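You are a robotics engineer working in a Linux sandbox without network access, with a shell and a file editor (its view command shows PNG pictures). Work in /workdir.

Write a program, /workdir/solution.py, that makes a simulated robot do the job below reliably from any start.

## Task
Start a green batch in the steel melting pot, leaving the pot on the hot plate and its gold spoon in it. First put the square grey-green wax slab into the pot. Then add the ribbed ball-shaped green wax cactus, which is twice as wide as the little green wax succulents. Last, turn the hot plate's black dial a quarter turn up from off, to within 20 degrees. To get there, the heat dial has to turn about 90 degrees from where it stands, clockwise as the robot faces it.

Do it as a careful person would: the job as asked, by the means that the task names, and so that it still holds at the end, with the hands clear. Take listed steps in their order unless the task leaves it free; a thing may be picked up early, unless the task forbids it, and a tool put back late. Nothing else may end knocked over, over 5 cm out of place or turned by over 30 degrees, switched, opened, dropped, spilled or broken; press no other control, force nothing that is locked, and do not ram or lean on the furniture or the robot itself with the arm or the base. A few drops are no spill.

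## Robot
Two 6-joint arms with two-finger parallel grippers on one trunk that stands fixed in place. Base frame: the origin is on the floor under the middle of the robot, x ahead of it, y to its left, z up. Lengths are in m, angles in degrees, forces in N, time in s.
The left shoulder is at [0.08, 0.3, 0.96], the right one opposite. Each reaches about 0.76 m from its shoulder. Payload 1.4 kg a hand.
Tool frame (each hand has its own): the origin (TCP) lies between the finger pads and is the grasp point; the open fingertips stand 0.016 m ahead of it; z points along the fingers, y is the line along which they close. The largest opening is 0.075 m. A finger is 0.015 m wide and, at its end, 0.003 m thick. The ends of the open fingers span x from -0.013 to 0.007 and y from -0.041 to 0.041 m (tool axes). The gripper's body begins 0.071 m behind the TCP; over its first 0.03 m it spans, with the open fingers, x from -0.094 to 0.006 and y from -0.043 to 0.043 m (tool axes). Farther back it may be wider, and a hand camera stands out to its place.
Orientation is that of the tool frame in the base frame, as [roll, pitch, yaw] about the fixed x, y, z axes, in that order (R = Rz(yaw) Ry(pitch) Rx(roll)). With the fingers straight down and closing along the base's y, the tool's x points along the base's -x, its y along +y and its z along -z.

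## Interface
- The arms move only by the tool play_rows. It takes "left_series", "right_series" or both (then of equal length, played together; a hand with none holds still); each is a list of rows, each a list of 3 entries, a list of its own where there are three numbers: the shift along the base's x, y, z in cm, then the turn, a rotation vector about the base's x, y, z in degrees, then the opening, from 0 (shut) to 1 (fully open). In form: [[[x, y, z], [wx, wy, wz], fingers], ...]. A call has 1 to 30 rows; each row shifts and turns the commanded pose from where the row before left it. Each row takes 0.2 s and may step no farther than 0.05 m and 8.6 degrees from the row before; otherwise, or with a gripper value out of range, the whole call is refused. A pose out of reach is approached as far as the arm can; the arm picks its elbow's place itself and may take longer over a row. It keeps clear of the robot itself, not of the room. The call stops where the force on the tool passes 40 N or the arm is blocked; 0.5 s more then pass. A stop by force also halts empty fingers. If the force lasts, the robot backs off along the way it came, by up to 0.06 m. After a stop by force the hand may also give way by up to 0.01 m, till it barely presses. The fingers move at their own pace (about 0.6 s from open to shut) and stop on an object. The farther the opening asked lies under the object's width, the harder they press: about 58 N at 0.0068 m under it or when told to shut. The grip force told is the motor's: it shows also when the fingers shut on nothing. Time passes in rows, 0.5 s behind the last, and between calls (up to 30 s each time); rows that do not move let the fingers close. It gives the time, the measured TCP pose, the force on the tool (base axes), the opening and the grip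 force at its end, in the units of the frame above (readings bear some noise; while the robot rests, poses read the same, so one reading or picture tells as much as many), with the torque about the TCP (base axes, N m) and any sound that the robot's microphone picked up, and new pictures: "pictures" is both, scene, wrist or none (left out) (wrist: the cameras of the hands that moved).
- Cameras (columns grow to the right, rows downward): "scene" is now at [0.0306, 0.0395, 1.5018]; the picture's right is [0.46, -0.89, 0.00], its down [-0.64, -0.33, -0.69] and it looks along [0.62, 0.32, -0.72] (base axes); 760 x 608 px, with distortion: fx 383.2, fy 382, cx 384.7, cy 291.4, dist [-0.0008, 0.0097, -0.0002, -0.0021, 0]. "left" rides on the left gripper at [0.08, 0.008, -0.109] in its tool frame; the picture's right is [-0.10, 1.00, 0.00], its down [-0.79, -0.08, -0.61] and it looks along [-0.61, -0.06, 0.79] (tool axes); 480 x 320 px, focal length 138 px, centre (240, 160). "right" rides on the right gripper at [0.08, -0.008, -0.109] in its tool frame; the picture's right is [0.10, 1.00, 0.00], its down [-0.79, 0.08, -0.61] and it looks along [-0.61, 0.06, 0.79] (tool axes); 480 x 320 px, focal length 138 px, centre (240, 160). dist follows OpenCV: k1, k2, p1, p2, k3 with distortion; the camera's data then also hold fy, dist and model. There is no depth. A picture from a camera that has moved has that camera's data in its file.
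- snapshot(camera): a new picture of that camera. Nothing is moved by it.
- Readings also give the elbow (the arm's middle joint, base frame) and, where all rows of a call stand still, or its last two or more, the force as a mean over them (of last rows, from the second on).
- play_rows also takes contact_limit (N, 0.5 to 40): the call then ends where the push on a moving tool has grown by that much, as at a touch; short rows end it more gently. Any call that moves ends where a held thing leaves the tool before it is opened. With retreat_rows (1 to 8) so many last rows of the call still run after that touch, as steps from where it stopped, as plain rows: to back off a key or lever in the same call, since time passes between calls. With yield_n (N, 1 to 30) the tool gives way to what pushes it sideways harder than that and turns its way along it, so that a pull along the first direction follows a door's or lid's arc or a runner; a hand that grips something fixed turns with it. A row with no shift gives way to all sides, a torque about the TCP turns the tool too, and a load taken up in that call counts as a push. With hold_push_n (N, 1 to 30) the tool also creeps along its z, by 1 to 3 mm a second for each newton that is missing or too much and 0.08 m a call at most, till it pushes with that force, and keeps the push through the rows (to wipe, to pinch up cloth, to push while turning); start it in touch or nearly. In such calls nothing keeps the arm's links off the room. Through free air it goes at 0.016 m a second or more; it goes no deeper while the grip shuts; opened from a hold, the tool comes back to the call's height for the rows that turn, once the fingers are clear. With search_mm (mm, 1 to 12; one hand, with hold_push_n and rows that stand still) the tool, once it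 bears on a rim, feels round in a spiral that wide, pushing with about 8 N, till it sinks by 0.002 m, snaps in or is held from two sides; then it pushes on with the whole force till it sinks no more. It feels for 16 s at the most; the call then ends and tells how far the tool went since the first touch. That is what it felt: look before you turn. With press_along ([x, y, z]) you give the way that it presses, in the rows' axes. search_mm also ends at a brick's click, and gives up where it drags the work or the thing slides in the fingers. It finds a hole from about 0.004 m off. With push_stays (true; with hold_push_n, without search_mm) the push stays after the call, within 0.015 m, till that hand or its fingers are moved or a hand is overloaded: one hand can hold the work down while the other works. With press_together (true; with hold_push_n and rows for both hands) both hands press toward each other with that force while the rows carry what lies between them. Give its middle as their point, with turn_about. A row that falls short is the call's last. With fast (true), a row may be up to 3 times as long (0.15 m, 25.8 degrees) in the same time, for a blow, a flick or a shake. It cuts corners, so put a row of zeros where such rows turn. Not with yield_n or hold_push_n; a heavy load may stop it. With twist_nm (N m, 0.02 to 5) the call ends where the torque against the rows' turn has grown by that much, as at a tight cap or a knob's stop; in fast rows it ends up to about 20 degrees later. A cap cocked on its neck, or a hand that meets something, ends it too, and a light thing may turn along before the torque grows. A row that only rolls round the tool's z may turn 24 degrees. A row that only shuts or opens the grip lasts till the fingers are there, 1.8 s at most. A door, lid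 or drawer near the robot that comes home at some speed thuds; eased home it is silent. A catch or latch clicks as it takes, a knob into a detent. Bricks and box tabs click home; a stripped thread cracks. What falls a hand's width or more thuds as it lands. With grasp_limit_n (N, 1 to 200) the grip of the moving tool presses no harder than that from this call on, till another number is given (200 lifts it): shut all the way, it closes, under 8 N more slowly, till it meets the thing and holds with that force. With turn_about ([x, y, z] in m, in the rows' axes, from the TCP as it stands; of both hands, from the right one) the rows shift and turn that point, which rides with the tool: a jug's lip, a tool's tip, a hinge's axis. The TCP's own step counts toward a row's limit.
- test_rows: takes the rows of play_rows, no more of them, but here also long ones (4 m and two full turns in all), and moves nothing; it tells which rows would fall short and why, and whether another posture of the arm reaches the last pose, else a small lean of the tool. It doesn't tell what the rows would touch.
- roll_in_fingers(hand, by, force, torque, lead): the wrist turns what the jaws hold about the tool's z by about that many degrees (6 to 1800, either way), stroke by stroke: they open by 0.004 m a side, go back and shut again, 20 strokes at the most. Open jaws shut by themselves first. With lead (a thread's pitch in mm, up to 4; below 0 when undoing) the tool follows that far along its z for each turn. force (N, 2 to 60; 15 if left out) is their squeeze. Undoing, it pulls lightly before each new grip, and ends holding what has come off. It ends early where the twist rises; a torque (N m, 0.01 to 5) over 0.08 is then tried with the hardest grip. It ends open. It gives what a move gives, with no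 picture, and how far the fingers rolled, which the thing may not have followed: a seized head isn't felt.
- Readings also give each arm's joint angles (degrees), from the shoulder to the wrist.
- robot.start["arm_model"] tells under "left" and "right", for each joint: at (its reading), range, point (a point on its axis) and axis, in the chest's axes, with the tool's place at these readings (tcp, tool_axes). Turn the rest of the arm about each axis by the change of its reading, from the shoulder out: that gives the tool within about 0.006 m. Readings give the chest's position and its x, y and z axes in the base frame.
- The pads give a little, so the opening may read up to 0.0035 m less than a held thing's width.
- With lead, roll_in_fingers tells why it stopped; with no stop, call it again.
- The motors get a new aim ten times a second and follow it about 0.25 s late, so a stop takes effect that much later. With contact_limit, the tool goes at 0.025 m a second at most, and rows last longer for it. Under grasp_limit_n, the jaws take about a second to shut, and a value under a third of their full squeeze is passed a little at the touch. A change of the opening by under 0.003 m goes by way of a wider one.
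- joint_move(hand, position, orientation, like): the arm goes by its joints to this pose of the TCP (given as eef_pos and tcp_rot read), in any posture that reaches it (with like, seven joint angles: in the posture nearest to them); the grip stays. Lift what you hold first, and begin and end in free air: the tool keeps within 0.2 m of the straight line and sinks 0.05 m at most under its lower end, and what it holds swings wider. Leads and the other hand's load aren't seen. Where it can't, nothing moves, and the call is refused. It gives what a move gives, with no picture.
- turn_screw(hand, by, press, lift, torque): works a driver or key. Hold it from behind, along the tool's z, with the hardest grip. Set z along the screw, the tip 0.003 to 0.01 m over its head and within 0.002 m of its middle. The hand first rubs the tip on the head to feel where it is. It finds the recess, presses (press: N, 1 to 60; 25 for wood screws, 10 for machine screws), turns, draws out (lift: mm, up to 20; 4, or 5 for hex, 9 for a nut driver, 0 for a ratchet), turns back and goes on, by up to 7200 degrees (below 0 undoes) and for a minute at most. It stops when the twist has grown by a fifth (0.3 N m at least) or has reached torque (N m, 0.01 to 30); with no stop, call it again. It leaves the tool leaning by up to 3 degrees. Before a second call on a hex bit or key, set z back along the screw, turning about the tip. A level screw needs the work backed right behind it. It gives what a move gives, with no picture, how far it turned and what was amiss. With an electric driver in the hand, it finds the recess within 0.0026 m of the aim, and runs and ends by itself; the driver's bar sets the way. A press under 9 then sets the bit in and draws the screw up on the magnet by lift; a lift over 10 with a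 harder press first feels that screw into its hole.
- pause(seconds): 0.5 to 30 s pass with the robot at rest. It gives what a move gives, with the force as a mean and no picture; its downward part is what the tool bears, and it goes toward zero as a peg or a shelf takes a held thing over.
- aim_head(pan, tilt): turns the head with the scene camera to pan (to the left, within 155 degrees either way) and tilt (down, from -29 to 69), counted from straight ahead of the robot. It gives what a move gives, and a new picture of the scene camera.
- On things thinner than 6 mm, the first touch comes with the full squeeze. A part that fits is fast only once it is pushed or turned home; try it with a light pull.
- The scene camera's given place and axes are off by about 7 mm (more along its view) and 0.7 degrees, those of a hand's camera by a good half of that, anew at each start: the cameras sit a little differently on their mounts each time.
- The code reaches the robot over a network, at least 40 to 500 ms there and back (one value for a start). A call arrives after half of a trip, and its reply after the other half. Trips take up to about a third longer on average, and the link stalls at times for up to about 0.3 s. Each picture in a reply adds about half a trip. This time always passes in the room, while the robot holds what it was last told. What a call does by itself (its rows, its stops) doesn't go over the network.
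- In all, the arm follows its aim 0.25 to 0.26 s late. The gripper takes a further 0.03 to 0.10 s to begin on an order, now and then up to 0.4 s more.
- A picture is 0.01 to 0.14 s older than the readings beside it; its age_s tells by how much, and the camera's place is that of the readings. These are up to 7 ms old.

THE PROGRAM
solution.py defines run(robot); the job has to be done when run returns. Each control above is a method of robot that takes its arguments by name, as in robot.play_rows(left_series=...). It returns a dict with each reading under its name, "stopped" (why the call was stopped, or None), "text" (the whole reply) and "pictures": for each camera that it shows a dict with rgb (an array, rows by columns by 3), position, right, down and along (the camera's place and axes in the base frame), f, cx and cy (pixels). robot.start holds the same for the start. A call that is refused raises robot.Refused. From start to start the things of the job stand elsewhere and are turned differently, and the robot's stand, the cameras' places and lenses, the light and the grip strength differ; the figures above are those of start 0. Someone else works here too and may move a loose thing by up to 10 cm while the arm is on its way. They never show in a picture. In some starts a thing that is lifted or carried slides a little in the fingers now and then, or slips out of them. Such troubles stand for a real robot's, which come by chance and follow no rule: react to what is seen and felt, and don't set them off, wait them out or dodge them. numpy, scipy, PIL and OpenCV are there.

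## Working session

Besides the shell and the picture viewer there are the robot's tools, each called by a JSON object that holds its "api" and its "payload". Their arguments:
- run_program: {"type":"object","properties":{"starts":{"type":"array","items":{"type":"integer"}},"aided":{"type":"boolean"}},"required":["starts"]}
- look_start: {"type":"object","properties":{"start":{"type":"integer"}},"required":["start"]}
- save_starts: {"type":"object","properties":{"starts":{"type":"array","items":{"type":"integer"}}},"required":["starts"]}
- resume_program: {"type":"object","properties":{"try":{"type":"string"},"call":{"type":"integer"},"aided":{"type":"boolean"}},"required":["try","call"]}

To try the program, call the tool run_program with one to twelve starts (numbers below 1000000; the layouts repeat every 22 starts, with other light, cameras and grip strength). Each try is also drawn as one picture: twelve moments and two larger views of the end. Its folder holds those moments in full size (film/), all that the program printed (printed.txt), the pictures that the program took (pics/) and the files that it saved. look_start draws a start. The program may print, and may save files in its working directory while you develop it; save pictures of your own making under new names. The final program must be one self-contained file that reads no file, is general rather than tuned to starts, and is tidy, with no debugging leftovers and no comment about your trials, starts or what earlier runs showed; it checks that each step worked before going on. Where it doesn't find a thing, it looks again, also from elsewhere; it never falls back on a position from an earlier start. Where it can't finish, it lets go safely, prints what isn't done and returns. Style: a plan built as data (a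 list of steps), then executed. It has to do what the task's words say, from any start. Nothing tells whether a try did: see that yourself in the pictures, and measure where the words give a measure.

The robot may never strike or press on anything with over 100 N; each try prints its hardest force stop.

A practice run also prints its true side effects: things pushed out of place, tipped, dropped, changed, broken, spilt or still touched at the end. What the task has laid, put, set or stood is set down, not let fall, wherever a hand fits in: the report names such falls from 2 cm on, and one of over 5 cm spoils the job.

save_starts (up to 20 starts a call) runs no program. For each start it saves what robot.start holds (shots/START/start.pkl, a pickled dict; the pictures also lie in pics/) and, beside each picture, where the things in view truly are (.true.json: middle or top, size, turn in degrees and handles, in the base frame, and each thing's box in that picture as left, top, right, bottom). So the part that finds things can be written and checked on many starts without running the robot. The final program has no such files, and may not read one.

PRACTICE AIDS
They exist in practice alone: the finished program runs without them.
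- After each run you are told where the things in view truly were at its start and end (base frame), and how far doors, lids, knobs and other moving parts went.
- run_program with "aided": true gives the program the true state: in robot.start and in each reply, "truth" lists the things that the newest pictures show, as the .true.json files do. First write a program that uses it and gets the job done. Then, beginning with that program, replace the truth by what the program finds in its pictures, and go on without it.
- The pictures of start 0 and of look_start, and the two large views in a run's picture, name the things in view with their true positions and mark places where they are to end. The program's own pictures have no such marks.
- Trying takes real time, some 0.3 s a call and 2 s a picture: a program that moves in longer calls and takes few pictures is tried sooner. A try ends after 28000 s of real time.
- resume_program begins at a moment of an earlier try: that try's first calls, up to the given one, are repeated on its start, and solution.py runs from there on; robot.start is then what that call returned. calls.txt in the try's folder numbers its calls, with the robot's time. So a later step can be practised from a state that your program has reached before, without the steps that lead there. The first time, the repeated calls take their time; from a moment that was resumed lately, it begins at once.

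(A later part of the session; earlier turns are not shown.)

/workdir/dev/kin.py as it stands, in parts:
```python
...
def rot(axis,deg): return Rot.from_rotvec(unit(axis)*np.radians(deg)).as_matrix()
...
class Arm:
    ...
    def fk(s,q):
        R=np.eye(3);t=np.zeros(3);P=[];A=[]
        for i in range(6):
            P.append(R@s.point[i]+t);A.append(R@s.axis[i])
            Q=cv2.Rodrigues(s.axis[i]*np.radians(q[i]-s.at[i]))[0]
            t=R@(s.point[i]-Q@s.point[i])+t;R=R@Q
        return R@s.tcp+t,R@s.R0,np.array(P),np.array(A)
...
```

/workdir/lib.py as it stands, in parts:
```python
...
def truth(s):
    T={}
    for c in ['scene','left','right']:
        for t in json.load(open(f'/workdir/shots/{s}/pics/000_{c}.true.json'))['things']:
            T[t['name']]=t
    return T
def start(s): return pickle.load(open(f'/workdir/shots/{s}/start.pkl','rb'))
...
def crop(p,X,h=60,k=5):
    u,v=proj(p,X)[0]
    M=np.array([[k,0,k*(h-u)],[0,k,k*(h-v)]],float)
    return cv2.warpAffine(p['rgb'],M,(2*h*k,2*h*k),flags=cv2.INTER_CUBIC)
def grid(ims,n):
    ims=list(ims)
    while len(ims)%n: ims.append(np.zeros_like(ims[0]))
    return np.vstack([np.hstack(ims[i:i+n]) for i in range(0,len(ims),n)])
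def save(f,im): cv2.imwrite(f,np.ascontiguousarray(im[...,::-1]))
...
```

{"api": "run_program", "payload": {"starts": [1], "aided": true}}

```text
start 1: the program ran to its end; ended at 31 s after 15 calls; force stops 0; side effects: none; picture: runs/005_start1/film.png
truly, at the start (base frame, m): grey-green wax slab middle [0.403, 0.12, 0.759], turned -45.0 degrees; steel melting pot middle [0.62, 0.248, 0.849], turned -43.0 degrees; green wax cactus middle [0.405, 0.483, 0.764], turned -37.0 degrees; heat dial middle [0.61, 0.138, 0.778], turned to 0.0 degrees (shut 0.0, open 252.0); lime wax heart middle [0.466, 0.419, 0.81], turned -156.0 degrees; flat daisy mould middle [0.484, 0.256, 0.755], turned -32.0 degrees; lime wax heart middle [0.479, 0.415, 0.803], turned 122.0 degrees; rose-shaped wax succulent middle [0.473, 0.378, 0.759], turned -45.0 degrees; pointed wax succulent middle [0.495, 0.356, 0.758], turned -45.0 degrees; lime wax heart middle [0.478, 0.435, 0.808], turned 72.0 degrees; tulip glass of lime hearts middle [0.478, 0.423, 0.777], turned 6.0 degrees; pink heart mould middle [0.336, 0.419, 0.756], turned -42.0 degrees; plump-leaved wax succulent middle [0.526, 0.346, 0.757], turned -45.0 degrees; ochre wax heart middle [0.437, 0.435, 0.754], turned 155.0 degrees; tulip glass of sage hearts middle [0.521, 0.397, 0.777], turned -11.0 degrees; bead-leaved wax succulent middle [0.55, 0.33, 0.757], turned -45.0 degrees
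truly, at the end (base frame, m): grey-green wax slab middle [0.403, 0.12, 0.759], turned -45.0 degrees; steel melting pot middle [0.62, 0.248, 0.849], turned -43.0 degrees; green wax cactus middle [0.405, 0.483, 0.764], turned -37.0 degrees; heat dial middle [0.61, 0.138, 0.778], turned to 0.0 degrees (shut 0.0, open 252.0); gloves box middle [0.52, -0.422, 0.752], turned -34.0 degrees; white tissue middle [0.551, -0.167, 0.794], its own corners [[0.514, -0.192, 0.772], [0.547, -0.209, 0.779], [0.594, -0.146, 0.784], [0.564, -0.136, 0.763]], 47% lying open; small flower mould middle [0.508, 0.178, 0.756], turned -20.0 degrees; flat daisy mould middle [0.484, 0.256, 0.755], turned -32.0 degrees; cactus mould middle [0.549, 0.141, 0.769], turned -45.0 degrees; dye chips box middle [0.561, -0.459, 0.791], turned -56.0 degrees; power strip middle [0.619, -0.23, 0.767], turned -62.0 degrees; cotton wicks box middle [0.614, -0.239, 0.737], turned -37.0 degrees; hot plate plug middle [0.64, -0.205, 0.794], turned -62.0 degrees; long gold spoon middle [0.665, 0.186, 0.864], turned -86.0 degrees; scrap of wrapping film middle [0.616, -0.15, 0.763], turned -38.0 degrees; pointed wax succulent middle [0.495, 0.356, 0.758], turned -45.0 degrees
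truly, parts that move: heat dial turns from 0 (shut) to 252 (open) degrees: 0 at the start, 0 to 0 on the way, 0 at the end
left cmd [0.3971 0.3006 0.965 ] err mm [ 1.3  1.6 -2.8] deg [-0.2  0.6  0. ] q [-0.4 10.7 96.1 58.7 89.8 -0.3] F [3.9, -0.1, 0.6] None
left cmd [0.5453 0.0743 0.928 ] err mm [-4.3  5.5  1.2] deg [-0.3  0.7 -0.4] q [ 32.1  64.5  19.6  85.6 128.1  73. ] F [-3.5, 3.6, -0.2] None
left cmd [0.5665 0.0955 0.858 ] err mm [-5.8  0.1 -1.2] deg [-0.6  0.6 -0.6] q [ 30.9  58.2  50.2  57.7 132.3  69.9] F [-7.9, 6.0, -1.3] None
left cmd [0.5806 0.1096 0.823 ] err mm [ 0.1 -2.6  6.4] deg [-1.1 -0.3 -0.5] q [ 29.5  60.5  53.6  48.4 134.8  67.2] F [-0.2, -0.4, 1.7] None
left cmd [0.5913 0.1061 0.813 ] err mm [-10.9   5.8  -1.3] deg [-8.9 -7.1 -0.3] q [ 29.6  78.6  21.3  71.5 136.8  66.5] F [5.8, -4.5, -1.7] None
left cmd [0.5665 0.0955 0.858 ] err mm [-15.4  11.6 -10.3] deg [-7.1 -6.6  0.1] q [ 29.7  45.5  77.3  34.2 130.3  70.3] F [-1.4, 1.8, -3.1] None
left cmd [0.6019 0.0884 0.848 ] err mm [-8.2  3.4 10.9] deg [-12.2  -0.8   2.3] q [20.5 47.5 70.7 24.6 93.7 25.4] F [-4.8, 1.1, 0.2] None
left cmd [0.6372 0.0814 0.838 ] err mm [-10.8   4.1   8.9] deg [-11.4   3.8   0.5] q [18.4 51.5 70.5 12.8 84.2 11.2] F [-7.0, 1.6, 0.6] None
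left cmd [0.5665 0.0955 0.978 ] err mm [-7.6  3.2 -2.1] deg [-11.8   1.    2. ] q [21.1 37.1 61.  46.4 93.6 25.6] F [-0.1, 1.0, -2.8] None
left cmd [0.6406 0.2207 0.992 ] err mm [-10.8   6.1  11.1] deg [-11.9   1.    1.9] q [ 3.8 49.8 34.4 57.  79.2  5.6] F [-7.2, -0.5, -1.4] None
left cmd [0.6406 0.2207 0.952 ] err mm [-9.4  6.3 -4.8] deg [-11.7   3.    2.1] q [ 3.8 48.4 49.  45.8 79.2  5.6] F [6.4, -0.3, 0.8] None
left cmd [0.6406 0.2207 0.922 ] err mm [-7.3  5.6  0.2] deg [-11.8   2.2   2. ] q [ 3.8 47.7 56.2 38.5 79.2  5.6] F [6.6, 0.7, 1.3] None
left cmd [0.6506 0.2207 0.992 ] err mm [-9.2  4.6  1.8] deg [-11.9   1.5   1.7] q [ 3.8 59.9 16.9 65.  79.   5.4] F [-0.2, 0.2, 0.7] None
left cmd [0.6506 0.2207 0.992 ] err mm [-12.5   4.7 -19.3] deg [-11.2   3.8  -1.6] q [ 3.7 34.5 75.6 17.1 78.4  5.8] F [-2.8, -0.7, -3.6] None
left cmd [0.4  0.15 0.95] err mm [-8.5  4.7 -2.3] deg [-10.5   0.3   6.1] q [19.  12.5 98.2 52.1 86.8 27. ] F [0.9, 0.3, -1.4] None
```

```bash
cd /workdir; ls runs/005_start1/pics | grep png | tr '\n' ' '; python3 - <<'E'
from lib import *
LOG=pickle.load(open('runs/005_start1/log.pkl','rb'))
print(LOG[4]['text'][-600:])
D=np.array(truth(1)['heat dial']['centre'])
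g=lambda im:(255*(im/255.)**.7).astype(np.uint8)
save('/tmp/a.png',grid([g(crop(LOG[i]['pictures']['left'],D,60,5)[::-1,::-1]) for i in [2,3,4,5,6,7]],3))
E
```

```text
000_left.png 000_right.png 000_scene.png 002_left.png 003_left.png 005_left.png 006_left.png 007_left.png 009_left.png 010_left.png 011_left.png 013_left.png 014_left.png 015_left.png 017_left.png 018_left.png 019_left.png as the arm can: row 2 (row 2: the arm can't take that pose from this posture; short by 0.004 m and 5.0 degrees)
right_eef_pos: [0.3935, -0.3031, 0.8849]
right_tcp_rot: [-179.5, -0.8, -179.9]
right_ft_force: [-0.6, -0.4, 0.1]
right_torque: [0.01, 0.05, -0.03]
right_finger_gap: 0.075
right_gripper_force: 0.0
right_joint angles: [-0.3, 26.8, 0.0, 93.4, 60.6, 90.5, -0.3]
right_elbow: [0.1988, -0.301, 1.1961]
left joints allow a turn about the tool's z of: [0.0, -50.0]
chest position: [-0.0, 0.0001, 0.9599]
chest axes: [[1.0, 0.0, 0.0], [0.0, 1.0, 0.0], [0.0, 0.0, 1.0]]
head pan, tilt: [16.6, 50.0]
```

View /tmp/a.png

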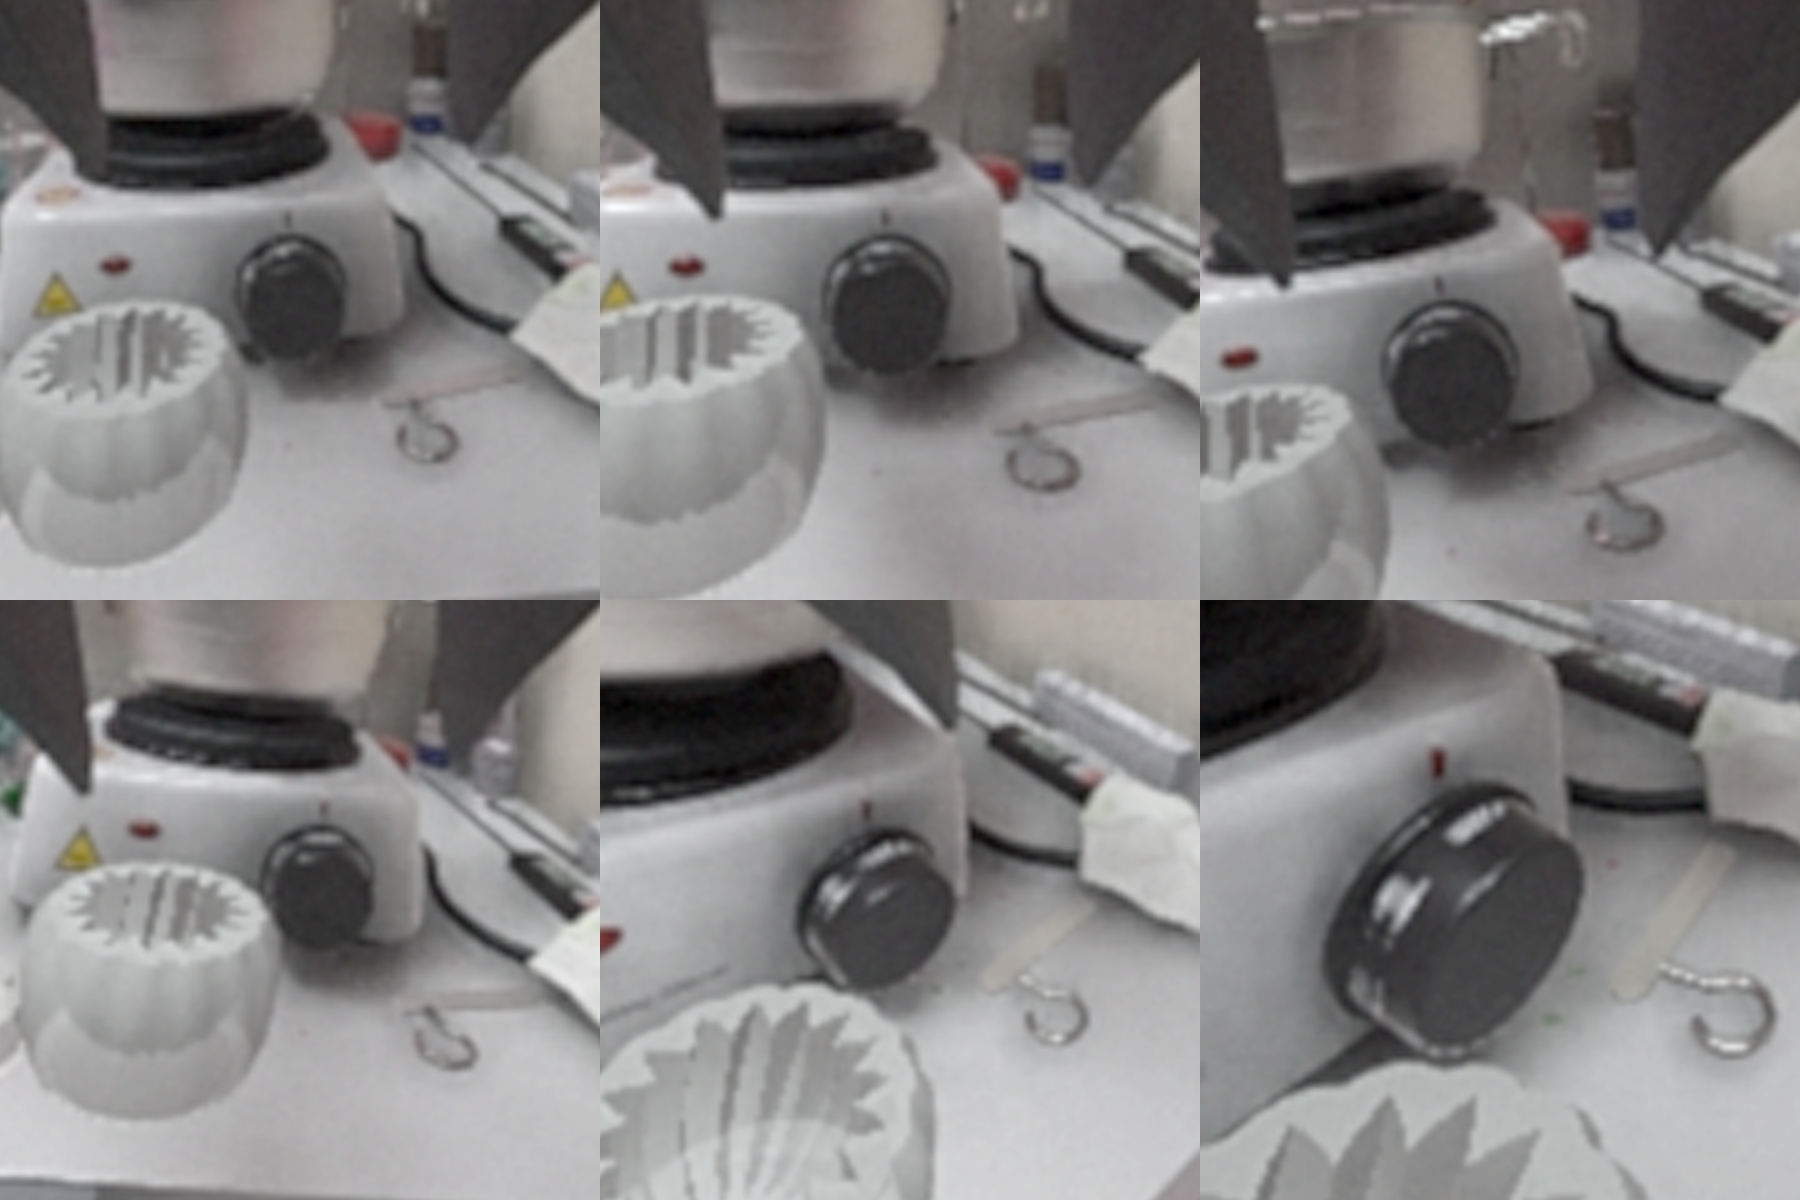

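```bash
cd /workdir; cat > dev/vis.py <<'E'
from scipy.optimize import least_squares
from scipy import ndimage
UP=np.array([0,0,1.])
def turn(v): return Rot.from_rotvec(v).as_matrix()
class View:
    def __init__(s,p):
        s.rgb=np.ascontiguousarray(p['rgb'],np.uint8);s.pos=np.array(p['position'],float)
        s.R=Rot.from_matrix(np.stack([p['right'],p['down'],p['along']],1)).as_matrix()
        s.K=np.array([[p['f'],0,p['cx']-.5],[0,p.get('fy',p['f']),p['cy']-.5],[0,0,1]]);s.dist=np.array(p.get('dist',np.zeros(5)),float)
    def project(s,X):
        X=np.asarray(X,float);c=(X-s.pos)@s.R;z=np.maximum(c[...,2],1e-3);x=c[...,0]/z;y=c[...,1]/z
        if s.dist.any():
            k1,k2,p1,p2,k3=s.dist;r=np.minimum(x*x+y*y,3);g=1+k1*r+k2*r*r+k3*r**3
            x,y=x*g+2*p1*x*y+p2*(r+2*x*x),y*g+p1*(r+2*y*y)+2*p2*x*y
        return np.stack([s.K[0,0]*x+s.K[0,2],s.K[1,1]*y+s.K[1,2]],-1)
    def rays(s,uv):
        xy=cv2.undistortPoints(np.array(uv,float).reshape(-1,1,2),s.K,s.dist).reshape(-1,2)
        d=np.c_[xy,np.ones(len(xy))]@s.R.T
        return d/np.linalg.norm(d,axis=1,keepdims=True)
    def on_plane(s,uv,z):
        d=s.rays(uv);return s.pos+d*((z-s.pos[2])/d[:,2])[:,None]
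def segments(v,mask=None,minlen=14):
    g=cv2.cvtColor(v.rgb,cv2.COLOR_RGB2GRAY)
    g=(255*(g/255.)**.7).astype(np.uint8)
    S=cv2.createLineSegmentDetector(cv2.LSD_REFINE_STD,0.8,0.6,1.2).detect(g)[0].reshape(-1,2,2).astype(float)
    L=np.linalg.norm(S[:,0]-S[:,1],axis=1);ok=L>minlen
    if mask is not None:
        m=S.mean(1).round().astype(int);ok&=~mask[m[:,1].clip(0,mask.shape[0]-1),m[:,0].clip(0,mask.shape[1]-1)]
    return S[ok],L[ok]
def level(v,yaw,mask=None,span=7,prior=4,dbg=None):
    S,L=segments(v,mask)
    a,b=v.rays(S[:,0]),v.rays(S[:,1]);n=np.cross(a,b);n/=np.linalg.norm(n,axis=1,keepdims=True);m=a+b;m/=np.linalg.norm(m,axis=1,keepdims=True)
    A=rot(UP,yaw);sig=np.radians(0.25)+0.35/L
    def res(w):
        D=turn(w).swapaxes(-1,-2)@A
        return (n@D)/np.sqrt(np.maximum(1-(m@D)**2,.05))
    g=np.radians(np.arange(-span,span+.1,1.));W=np.stack(np.meshgrid(g,g,g),-1).reshape(-1,3)
    r=np.abs(res(W)).min(-1)
    sc=(np.exp(-.5*(r/(sig+np.radians(.5)))**2)*L).sum(1)/40-.5*(W**2).sum(1)/np.radians(prior)**2
    w=W[sc.argmax()]
    for _ in range(3):
        r=res(w);k=np.abs(r).argmin(1);ok=np.abs(r).min(1)<3*sig+np.radians(.5)
        f=least_squares(lambda w:np.r_[(res(w)[np.arange(len(k)),k]/sig)[ok],w/np.radians(prior)],w,loss='cauchy');w=f.x
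    sd=np.degrees(np.sqrt(np.diag(np.linalg.inv(f.jac.T@f.jac))))
    if dbg is not None:
        im=cv2.resize(v.rgb,None,fx=1.4,fy=1.4)
        for s_,kk,o in zip(S,k,ok): cv2.line(im,tuple((s_[0]*1.4).astype(int)),tuple((s_[1]*1.4).astype(int)),[(255,0,0),(0,255,0),(0,0,255)][kk] if o else (255,255,0),2 if o else 1)
        dbg.append(im[::-1,::-1])
    return w,sd
E
cat > dev/t1.py <<'E'
exec(open('dev/kin.py').read());exec(open('dev/vis.py').read())
from lib import *
mask=np.zeros((320,480),np.uint8);cv2.fillPoly(mask,[np.array([[135,215],[205,135],[215,220],[270,220],[270,135],[358,215],[300,320],[190,320]])],1);mask=mask>0
dbg=[]
for r in ['003_start0','005_start1']:
    for i,o in enumerate(pickle.load(open(f'runs/{r}/log.pkl','rb'))):
        if 'left' in o['pictures']:
            v=View(o['pictures']['left']);w,sd=level(v,45,mask,dbg=dbg)
            R=Rot.from_euler('xyz',o['left_tcp_rot'],degrees=True).as_matrix()
            print(r,i,np.degrees(w).round(1),sd.round(2),'tool',np.degrees(R.T@w).round(1),np.array(o['left_joint angles'])[[0,1,3,4,5,6]])
save('/tmp/a.png',grid(dbg[5:8]+dbg[9:13]+dbg[17:19],3))
for s in range(8):
    v=View(start(s)['pictures']['scene']);w,sd=level(v,45,span=3);print(s,np.degrees(w).round(2),sd.round(2))
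E
python3 dev/t1.py 2>&1 || PYTHONPATH=. python3 dev/t1.py
```

```text
003_start0 7 [ 0.6 -0.1  0.6] [0.31 0.29 0.27] tool [-0.6 -0.1 -0.6] [26.4 30.  73.1 76.7 90.1 26.1]
003_start0 9 [ 1.2 -0.9  0. ] [0.41 0.37 0.5 ] tool [-1.2 -0.9 -0. ] [26.4 30.3 73.  76.8 90.1 26.1]
003_start0 11 [-0.2 -0.1 -6.5] [0.36 0.34 0.73] tool [ 5.7 -0.2  3.1] [29.4 -8.1 91.6 37.2 98.3  4.9]
003_start0 13 [ 0.3  1.6 -1.1] [0.3  0.28 0.33] tool [-1.6  1.1  0.4] [ 20.6 -15.9 106.8  29.3  90.4  89.6]
003_start0 16 [ 0.8  1.2 -1.4] [0.32 0.37 0.25] tool [ 1.4 -1.   1. ] [ 39.4 -12.3 103.7  30.6 106.6 -79.5]
003_start0 19 [-2.1  0.5 -8.1] [0.25 0.3  0.35] tool [4.8 0.5 6.8] [19.6 37.9 48.7 74.1 96.8 18.2]
003_start0 20 [-0.5  1.  -1.9] [0.16 0.16 0.37] tool [1.9 0.9 0.8] [ 9.3 51.4 37.  41.6 90.5  0.3]
003_start0 21 [-1.6 -1.1 -2.4] [0.26 0.29 0.57] tool [ 2.8 -1.   0.5] [ 24.4  52.   43.3  41.5 106.6  17.8]
003_start0 22 [-0.2  0.7 -1.2] [0.3  0.29 0.41] tool [0.9 0.7 0.7] [ 27.5  74.1  21.2  45.8 115.1  28.2]
003_start0 25 [-2.1  0.2 -0. ] [0.28 0.27 0.2 ] tool [ 1.9  0.7 -0.5] [-14.6  33.5  82.6  48.4  90.3   0.3]
005_start1 1 [-3.  -3.4  1.1] [0.19 0.25 0.28] tool [ 2.8 -0.4 -3.7] [ 32.1  64.5  19.6  85.6 128.1  73. ]
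005_start1 2 [-1.5 -1.1  1. ] [0.17 0.26 0.28] tool [ 0.6  0.3 -1.9] [ 30.9  58.2  50.2  57.7 132.3  69.9]
005_start1 3 [-1.6 -1.5  0.6] [0.16 0.23 0.23] tool [ 1.   0.1 -2.1] [ 29.5  60.5  53.6  48.4 134.8  67.2]
005_start1 4 [-3.  -3.9  1.2] [0.22 0.38 0.33] tool [ 2.4 -0.5 -4.4] [ 29.6  78.6  21.3  71.5 136.8  66.5]
005_start1 5 [-1.  -0.2  1. ] [0.18 0.27 0.26] tool [-0.2  0.4 -1.3] [ 29.7  45.5  77.3  34.2 130.3  70.3]
005_start1 6 [-1.3 -0.9  0.8] [0.25 0.3  0.23] tool [ 0.7 -1.  -1.3] [20.5 47.5 70.7 24.6 93.7 25.4]
005_start1 7 [-0.5 -0.9 -0.4] [0.26 0.26 0.31] tool [ 0.6 -0.9  0.3] [18.4 51.5 70.5 12.8 84.2 11.2]
005_start1 8 [-1.7 -0.9 -6. ] [0.25 0.28 0.37] tool [4.8 0.4 4. ] [21.1 37.1 61.  46.4 93.6 25.6]
005_start1 9 [-0.6 -1.8 -0.9] [0.38 0.34 0.67] tool [ 1.2 -1.7  0.8] [ 3.8 49.8 34.4 57.  79.2  5.6]
005_start1 10 [-0.8 -0.3  1.2] [0.33 0.31 0.41] tool [-0.1 -0.6 -1.3] [ 3.8 48.4 49.  45.8 79.2  5.6]
005_start1 11 [ 0.2 -1.5  0.9] [0.36 0.36 0.38] tool [-0.6 -1.6 -0.3] [ 3.8 47.7 56.2 38.5 79.2  5.6]
005_start1 12 [ 0.1 -2.3  4.7] [0.41 0.32 0.75] tool [-2.8 -3.2 -3. ] [ 3.8 59.9 16.9 65.  79.   5.4]
005_start1 13 [-0.6 -0.1 -1.3] [0.54 0.49 0.78] tool [1.4 0.1 0.4] [ 3.7 34.5 75.6 17.1 78.4  5.8]
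005_start1 14 [-1.6 -1.3 -3.5] [0.29 0.29 0.42] tool [ 2.6 -0.5  3.2] [19.  12.5 98.2 52.1 86.8 27. ]
0 [0.12 0.05 0.09] [0.12 0.18 0.17]
1 [-0.34  0.11 -0.04] [0.13 0.16 0.14]
2 [0.3  0.18 0.14] [0.14 0.2  0.17]
3 [ 0.57  0.34 -0.17] [0.17 0.17 0.18]
4 [-0.05  0.94 -0.07] [0.15 0.17 0.15]
5 [ 0.08 -0.4   0.71] [0.15 0.19 0.15]
6 [-0.65  0.47 -0.63] [0.15 0.19 0.17]
7 [-0.22  0.58  0.54] [0.12 0.12 0.11]
```

View /tmp/a.png

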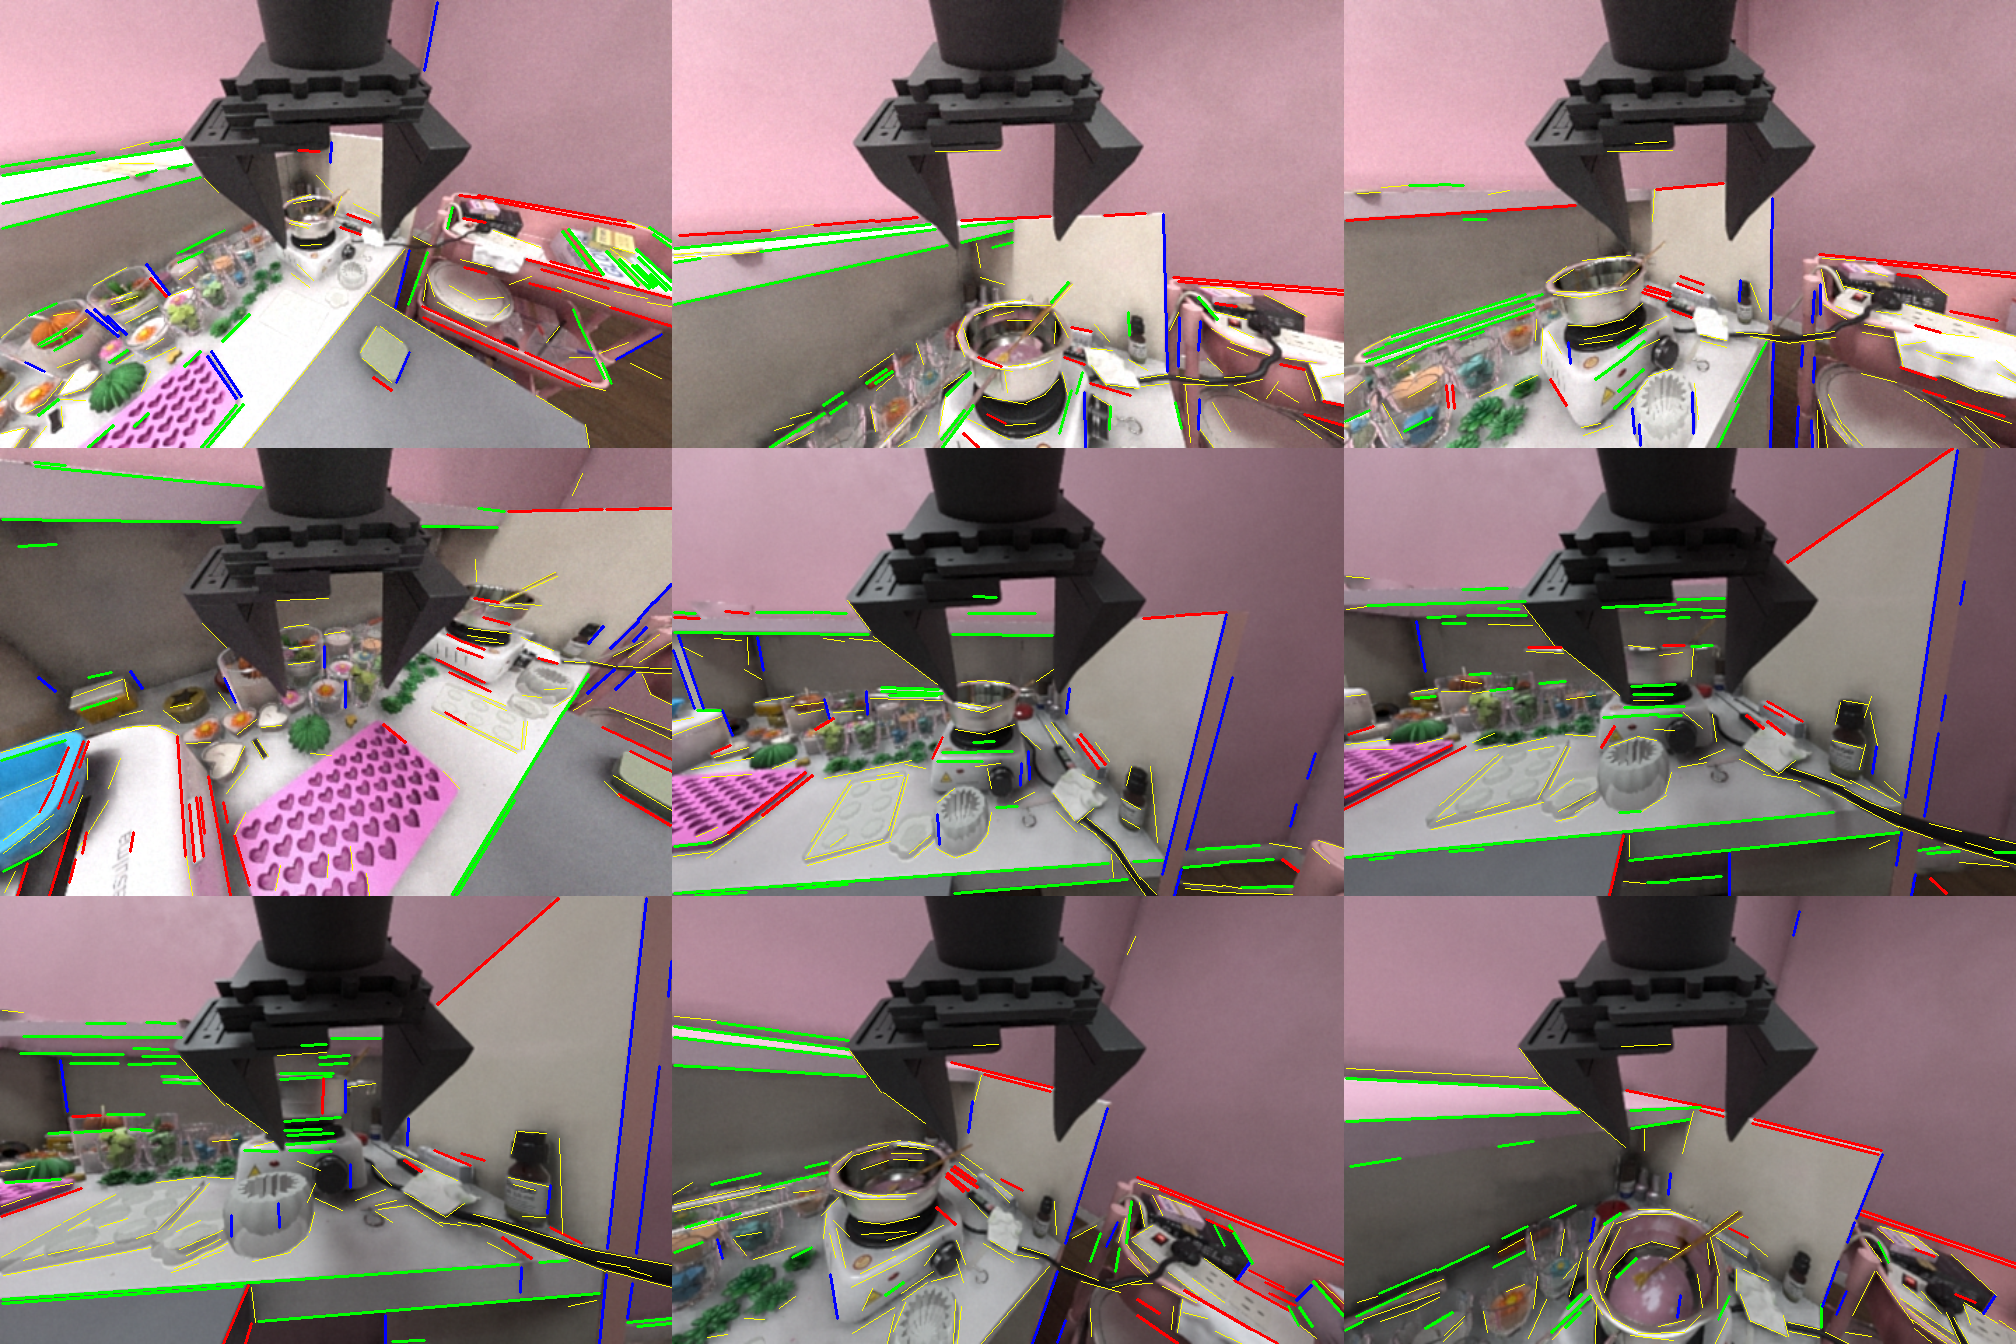

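```bash
cd /workdir; python3 - <<'E'
from lib import *
LOG=pickle.load(open('runs/005_start1/log.pkl','rb'))
f=lambda i:cv2.resize(LOG[i]['pictures']['left']['rgb'][:200,120:360],None,fx=4,fy=4,interpolation=cv2.INTER_CUBIC)[::-1,::-1]
save('/tmp/a.png',grid([f(i) for i in [8,9,10,11]],2))
E
```

```text
(no output)
```

View /tmp/a.png

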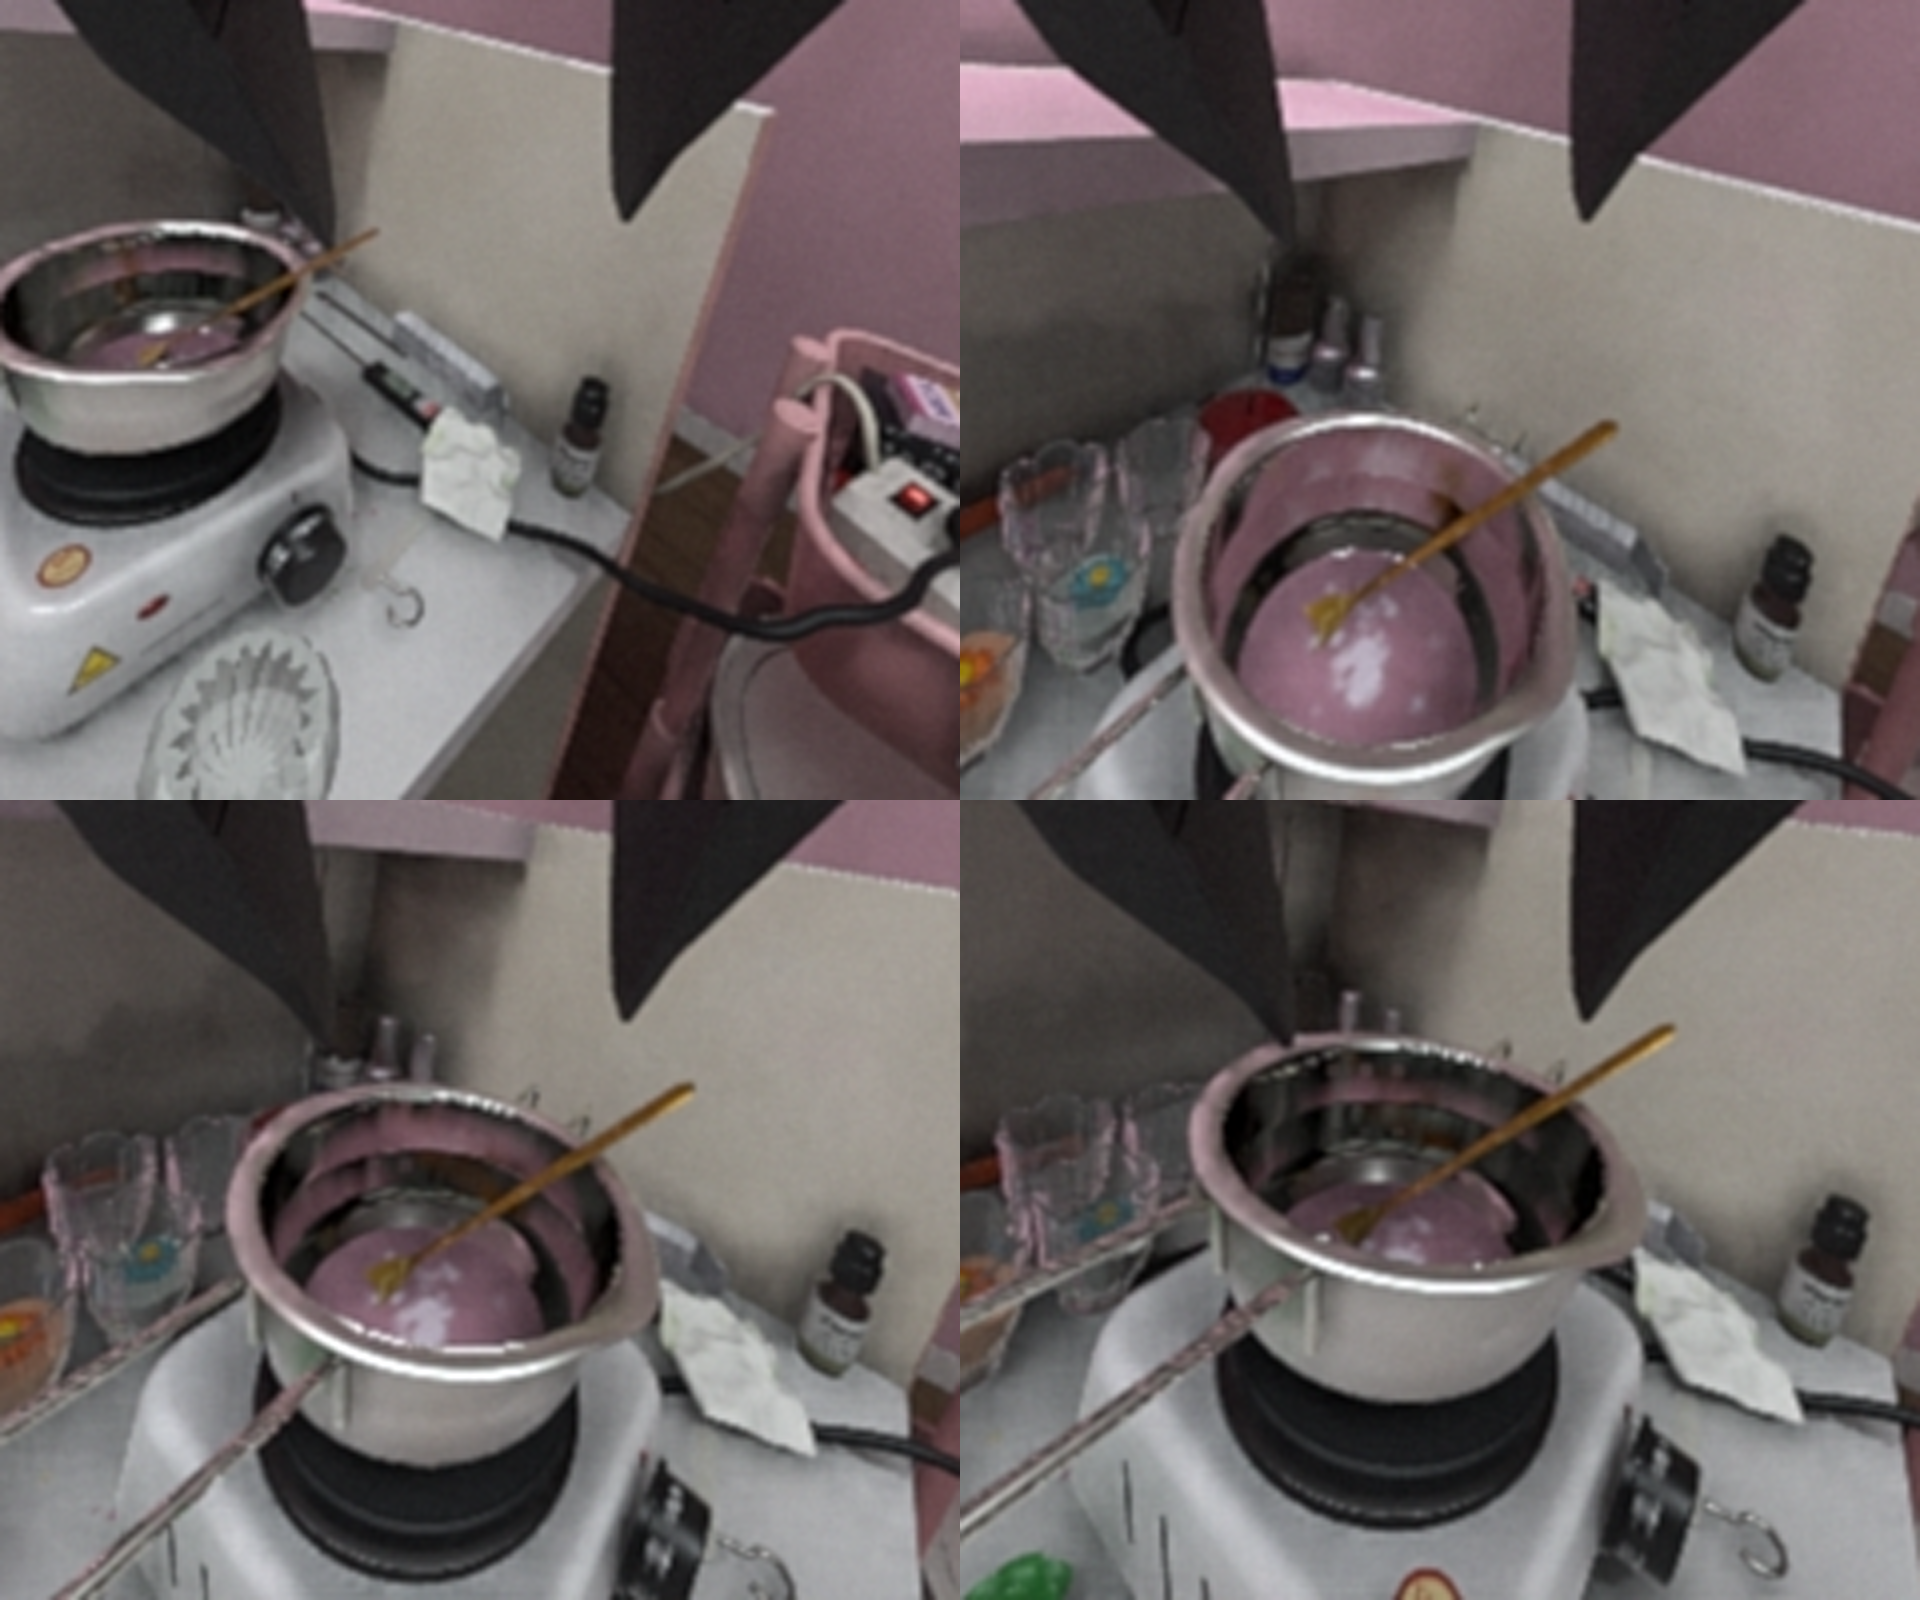

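```bash
cd /workdir; cat > dev/t2.py <<'E'
exec(open('dev/kin.py').read())
from lib import *
import re
np.set_printoptions(suppress=True,linewidth=200)
for r,s in [('003_start0',0),('004_start1',1)]:
    a=Arm(start(s),'left');last=a.at
    for l in open(f'runs/{r}/printed.txt'):
        if l.startswith('left cmd'):
            v=[np.array(x.replace(',',' ').split(),float) for x in re.findall(r'\[([^\]]*)\]',l)]
            p,e,w,q,F=v;t,R,P,A=a.fk(q);J=np.vstack([np.cross(A,t-P).T,A.T])
            dq=np.degrees(np.linalg.solve(J,np.r_[e/1000,np.radians(w)]))
            print('move',(q-last).round(0),'err',dq.round(2),'fk-read',((t-p)*1000-e).round(1));last=q
E
python3 dev/t2.py || PYTHONPATH=. python3 dev/t2.py
```

```text
move [ -0. -16.  -1.   3.  -0.   0.] err [ 0.02  0.46  0.53 -0.2   0.13  0.09] fk-read [ 0.3 -0.1  0. ]
move [-57. -22.   9.  -3.  -1.  -2.] err [ 0.11 -0.36  0.57  0.2   0.23  0.22] fk-read [ 0.2  0.2 -0.1]
move [66. 22. -8.  5.  3. 11.] err [-0.02 -0.38  0.45 -0.14  0.26  0.24] fk-read [-0.   0.1 -0.1]
move [ 18.  19. -20.  12.  -2.  18.] err [ 0.04 -0.38  0.32 -0.12  0.09 -0.16] fk-read [-0.3  0.2 -0.1]
move [ 0.  0. -0.  0.  0.  0.] err [ 0.03 -0.19  0.35 -0.12  0.09 -0.17] fk-read [-0.2  0.1 -0.1]
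move [  3. -38.  19. -40.   8. -21.] err [ 0.02  0.37 -0.25  0.35  0.17  0.13] fk-read [0.3 0.3 0.5]
move [-9. -8. 15. -8. -8. 85.] err [ 0.11  0.33 -0.16  0.   -0.01 -0.55] fk-read [ 0.2  0.1 -0.1]
move [  9.   7. -14.   7.   7. -85.] err [-0.21 -0.41  0.77 -0.4  -0.43  0.11] fk-read [ 0.2  0.4 -0.3]
move [ 10.  -4.  11.  -6.   9. -84.] err [ 0.08  0.47 -0.35  0.45 -0.    0.56] fk-read [0.2 0.5 0. ]
move [-20.  50. -55.  43. -10.  98.] err [ 0.21 -0.94  1.18 -0.65  0.34 -0.11] fk-read [ 0.1  0.6 -0.4]
move [-10.  14. -12. -32.  -6. -18.] err [ 0.15 -0.85  0.75  0.11  0.34  0.15] fk-read [ 0.2  0.8 -0.2]
move [15.  1.  6. -0. 16. 18.] err [-0.01 -1.13  0.62 -0.39 -0.4  -0.05] fk-read [-0.   0.8 -0.3]
move [  3.  22. -22.   4.   8.  10.] err [-0.22 -1.58  2.69 -1.71 -0.49 -0.45] fk-read [ 0.2 -0.2  0.3]
move [ -1. -29.  32.  -6.  -7.  -9.] err [ 0.23  1.44 -1.07  0.49  0.48  0.43] fk-read [0.2 0.  0.2]
move [-41. -19.  25.  15. -18. -19.] err [ 0.01 -0.65  0.76 -0.61  0.4  -0.03] fk-read [-0.2  0.5 -0.7]
move [ 0.  7.  4. -6. -0.  0.] err [-0.   -0.7   0.34 -0.21  0.18  0.05] fk-read [-0.  -0.2 -0.7]
move [ -0. -16.  -2.   3.   0.  -0.] err [-0.16  1.05 -0.41  0.26 -0.06 -0.26] fk-read [-0.2  0.3 -0.1]
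move [ 21. -24.  -4. -21.  -8.  -3.] err [-0.05  0.78 -0.39  0.86  0.6   0.49] fk-read [-0.1  0.6  0.2]
move [ 18.  15. -20. -21. -44.  37.] err [-0.45 -0.28 -0.08  1.16 -0.04 -0.44] fk-read [ 0.5  0.2 -0.2]
move [0. 0. 0. 0. 0. 0.] err [-0.42 -0.28 -0.07  1.16 -0.02 -0.44] fk-read [-0.1 -0.1 -0.2]
move [ 0.  0.  0. -1. -0.  0.] err [-0.4  -0.27 -0.07  0.51  0.   -0.13] fk-read [-0.2 -0.1 -0.6]
move [  4.  -3.   1.   2.   4. -45.] err [-0.28  1.12 -1.37  0.85 -0.48 -0.05] fk-read [ 0.1  0.2 -0.5]
move [  4.  -7.  12.  -5.   4. -45.] err [-0.05  0.37 -0.27  0.45  0.05  0.42] fk-read [-0.4  0.3  0. ]
move [ 0.  0.  0. -0.  0. -0.] err [ 0.04  0.23 -0.06  0.24  0.24  0.22] fk-read [ 0.3  0.1 -0.5]
move [ 0. -0.  0.  0.  0.  0.] err [-0.03  0.24 -0.07  0.24  0.07  0.22] fk-read [-0.1  0.4  0.2]
move [ -8.  10. -13.   3.  -8.  89.] err [ 0.35 -0.67 -0.14  0.65  0.55 -0.38] fk-read [ 0.2  0.1 -0.3]
move [ -2.  -2.  16. -13.  -2.  75.] err [-0.05  0.45 -0.35  0.57 -0.04 -0.34] fk-read [ 0.4  0.4 -0.2]
```

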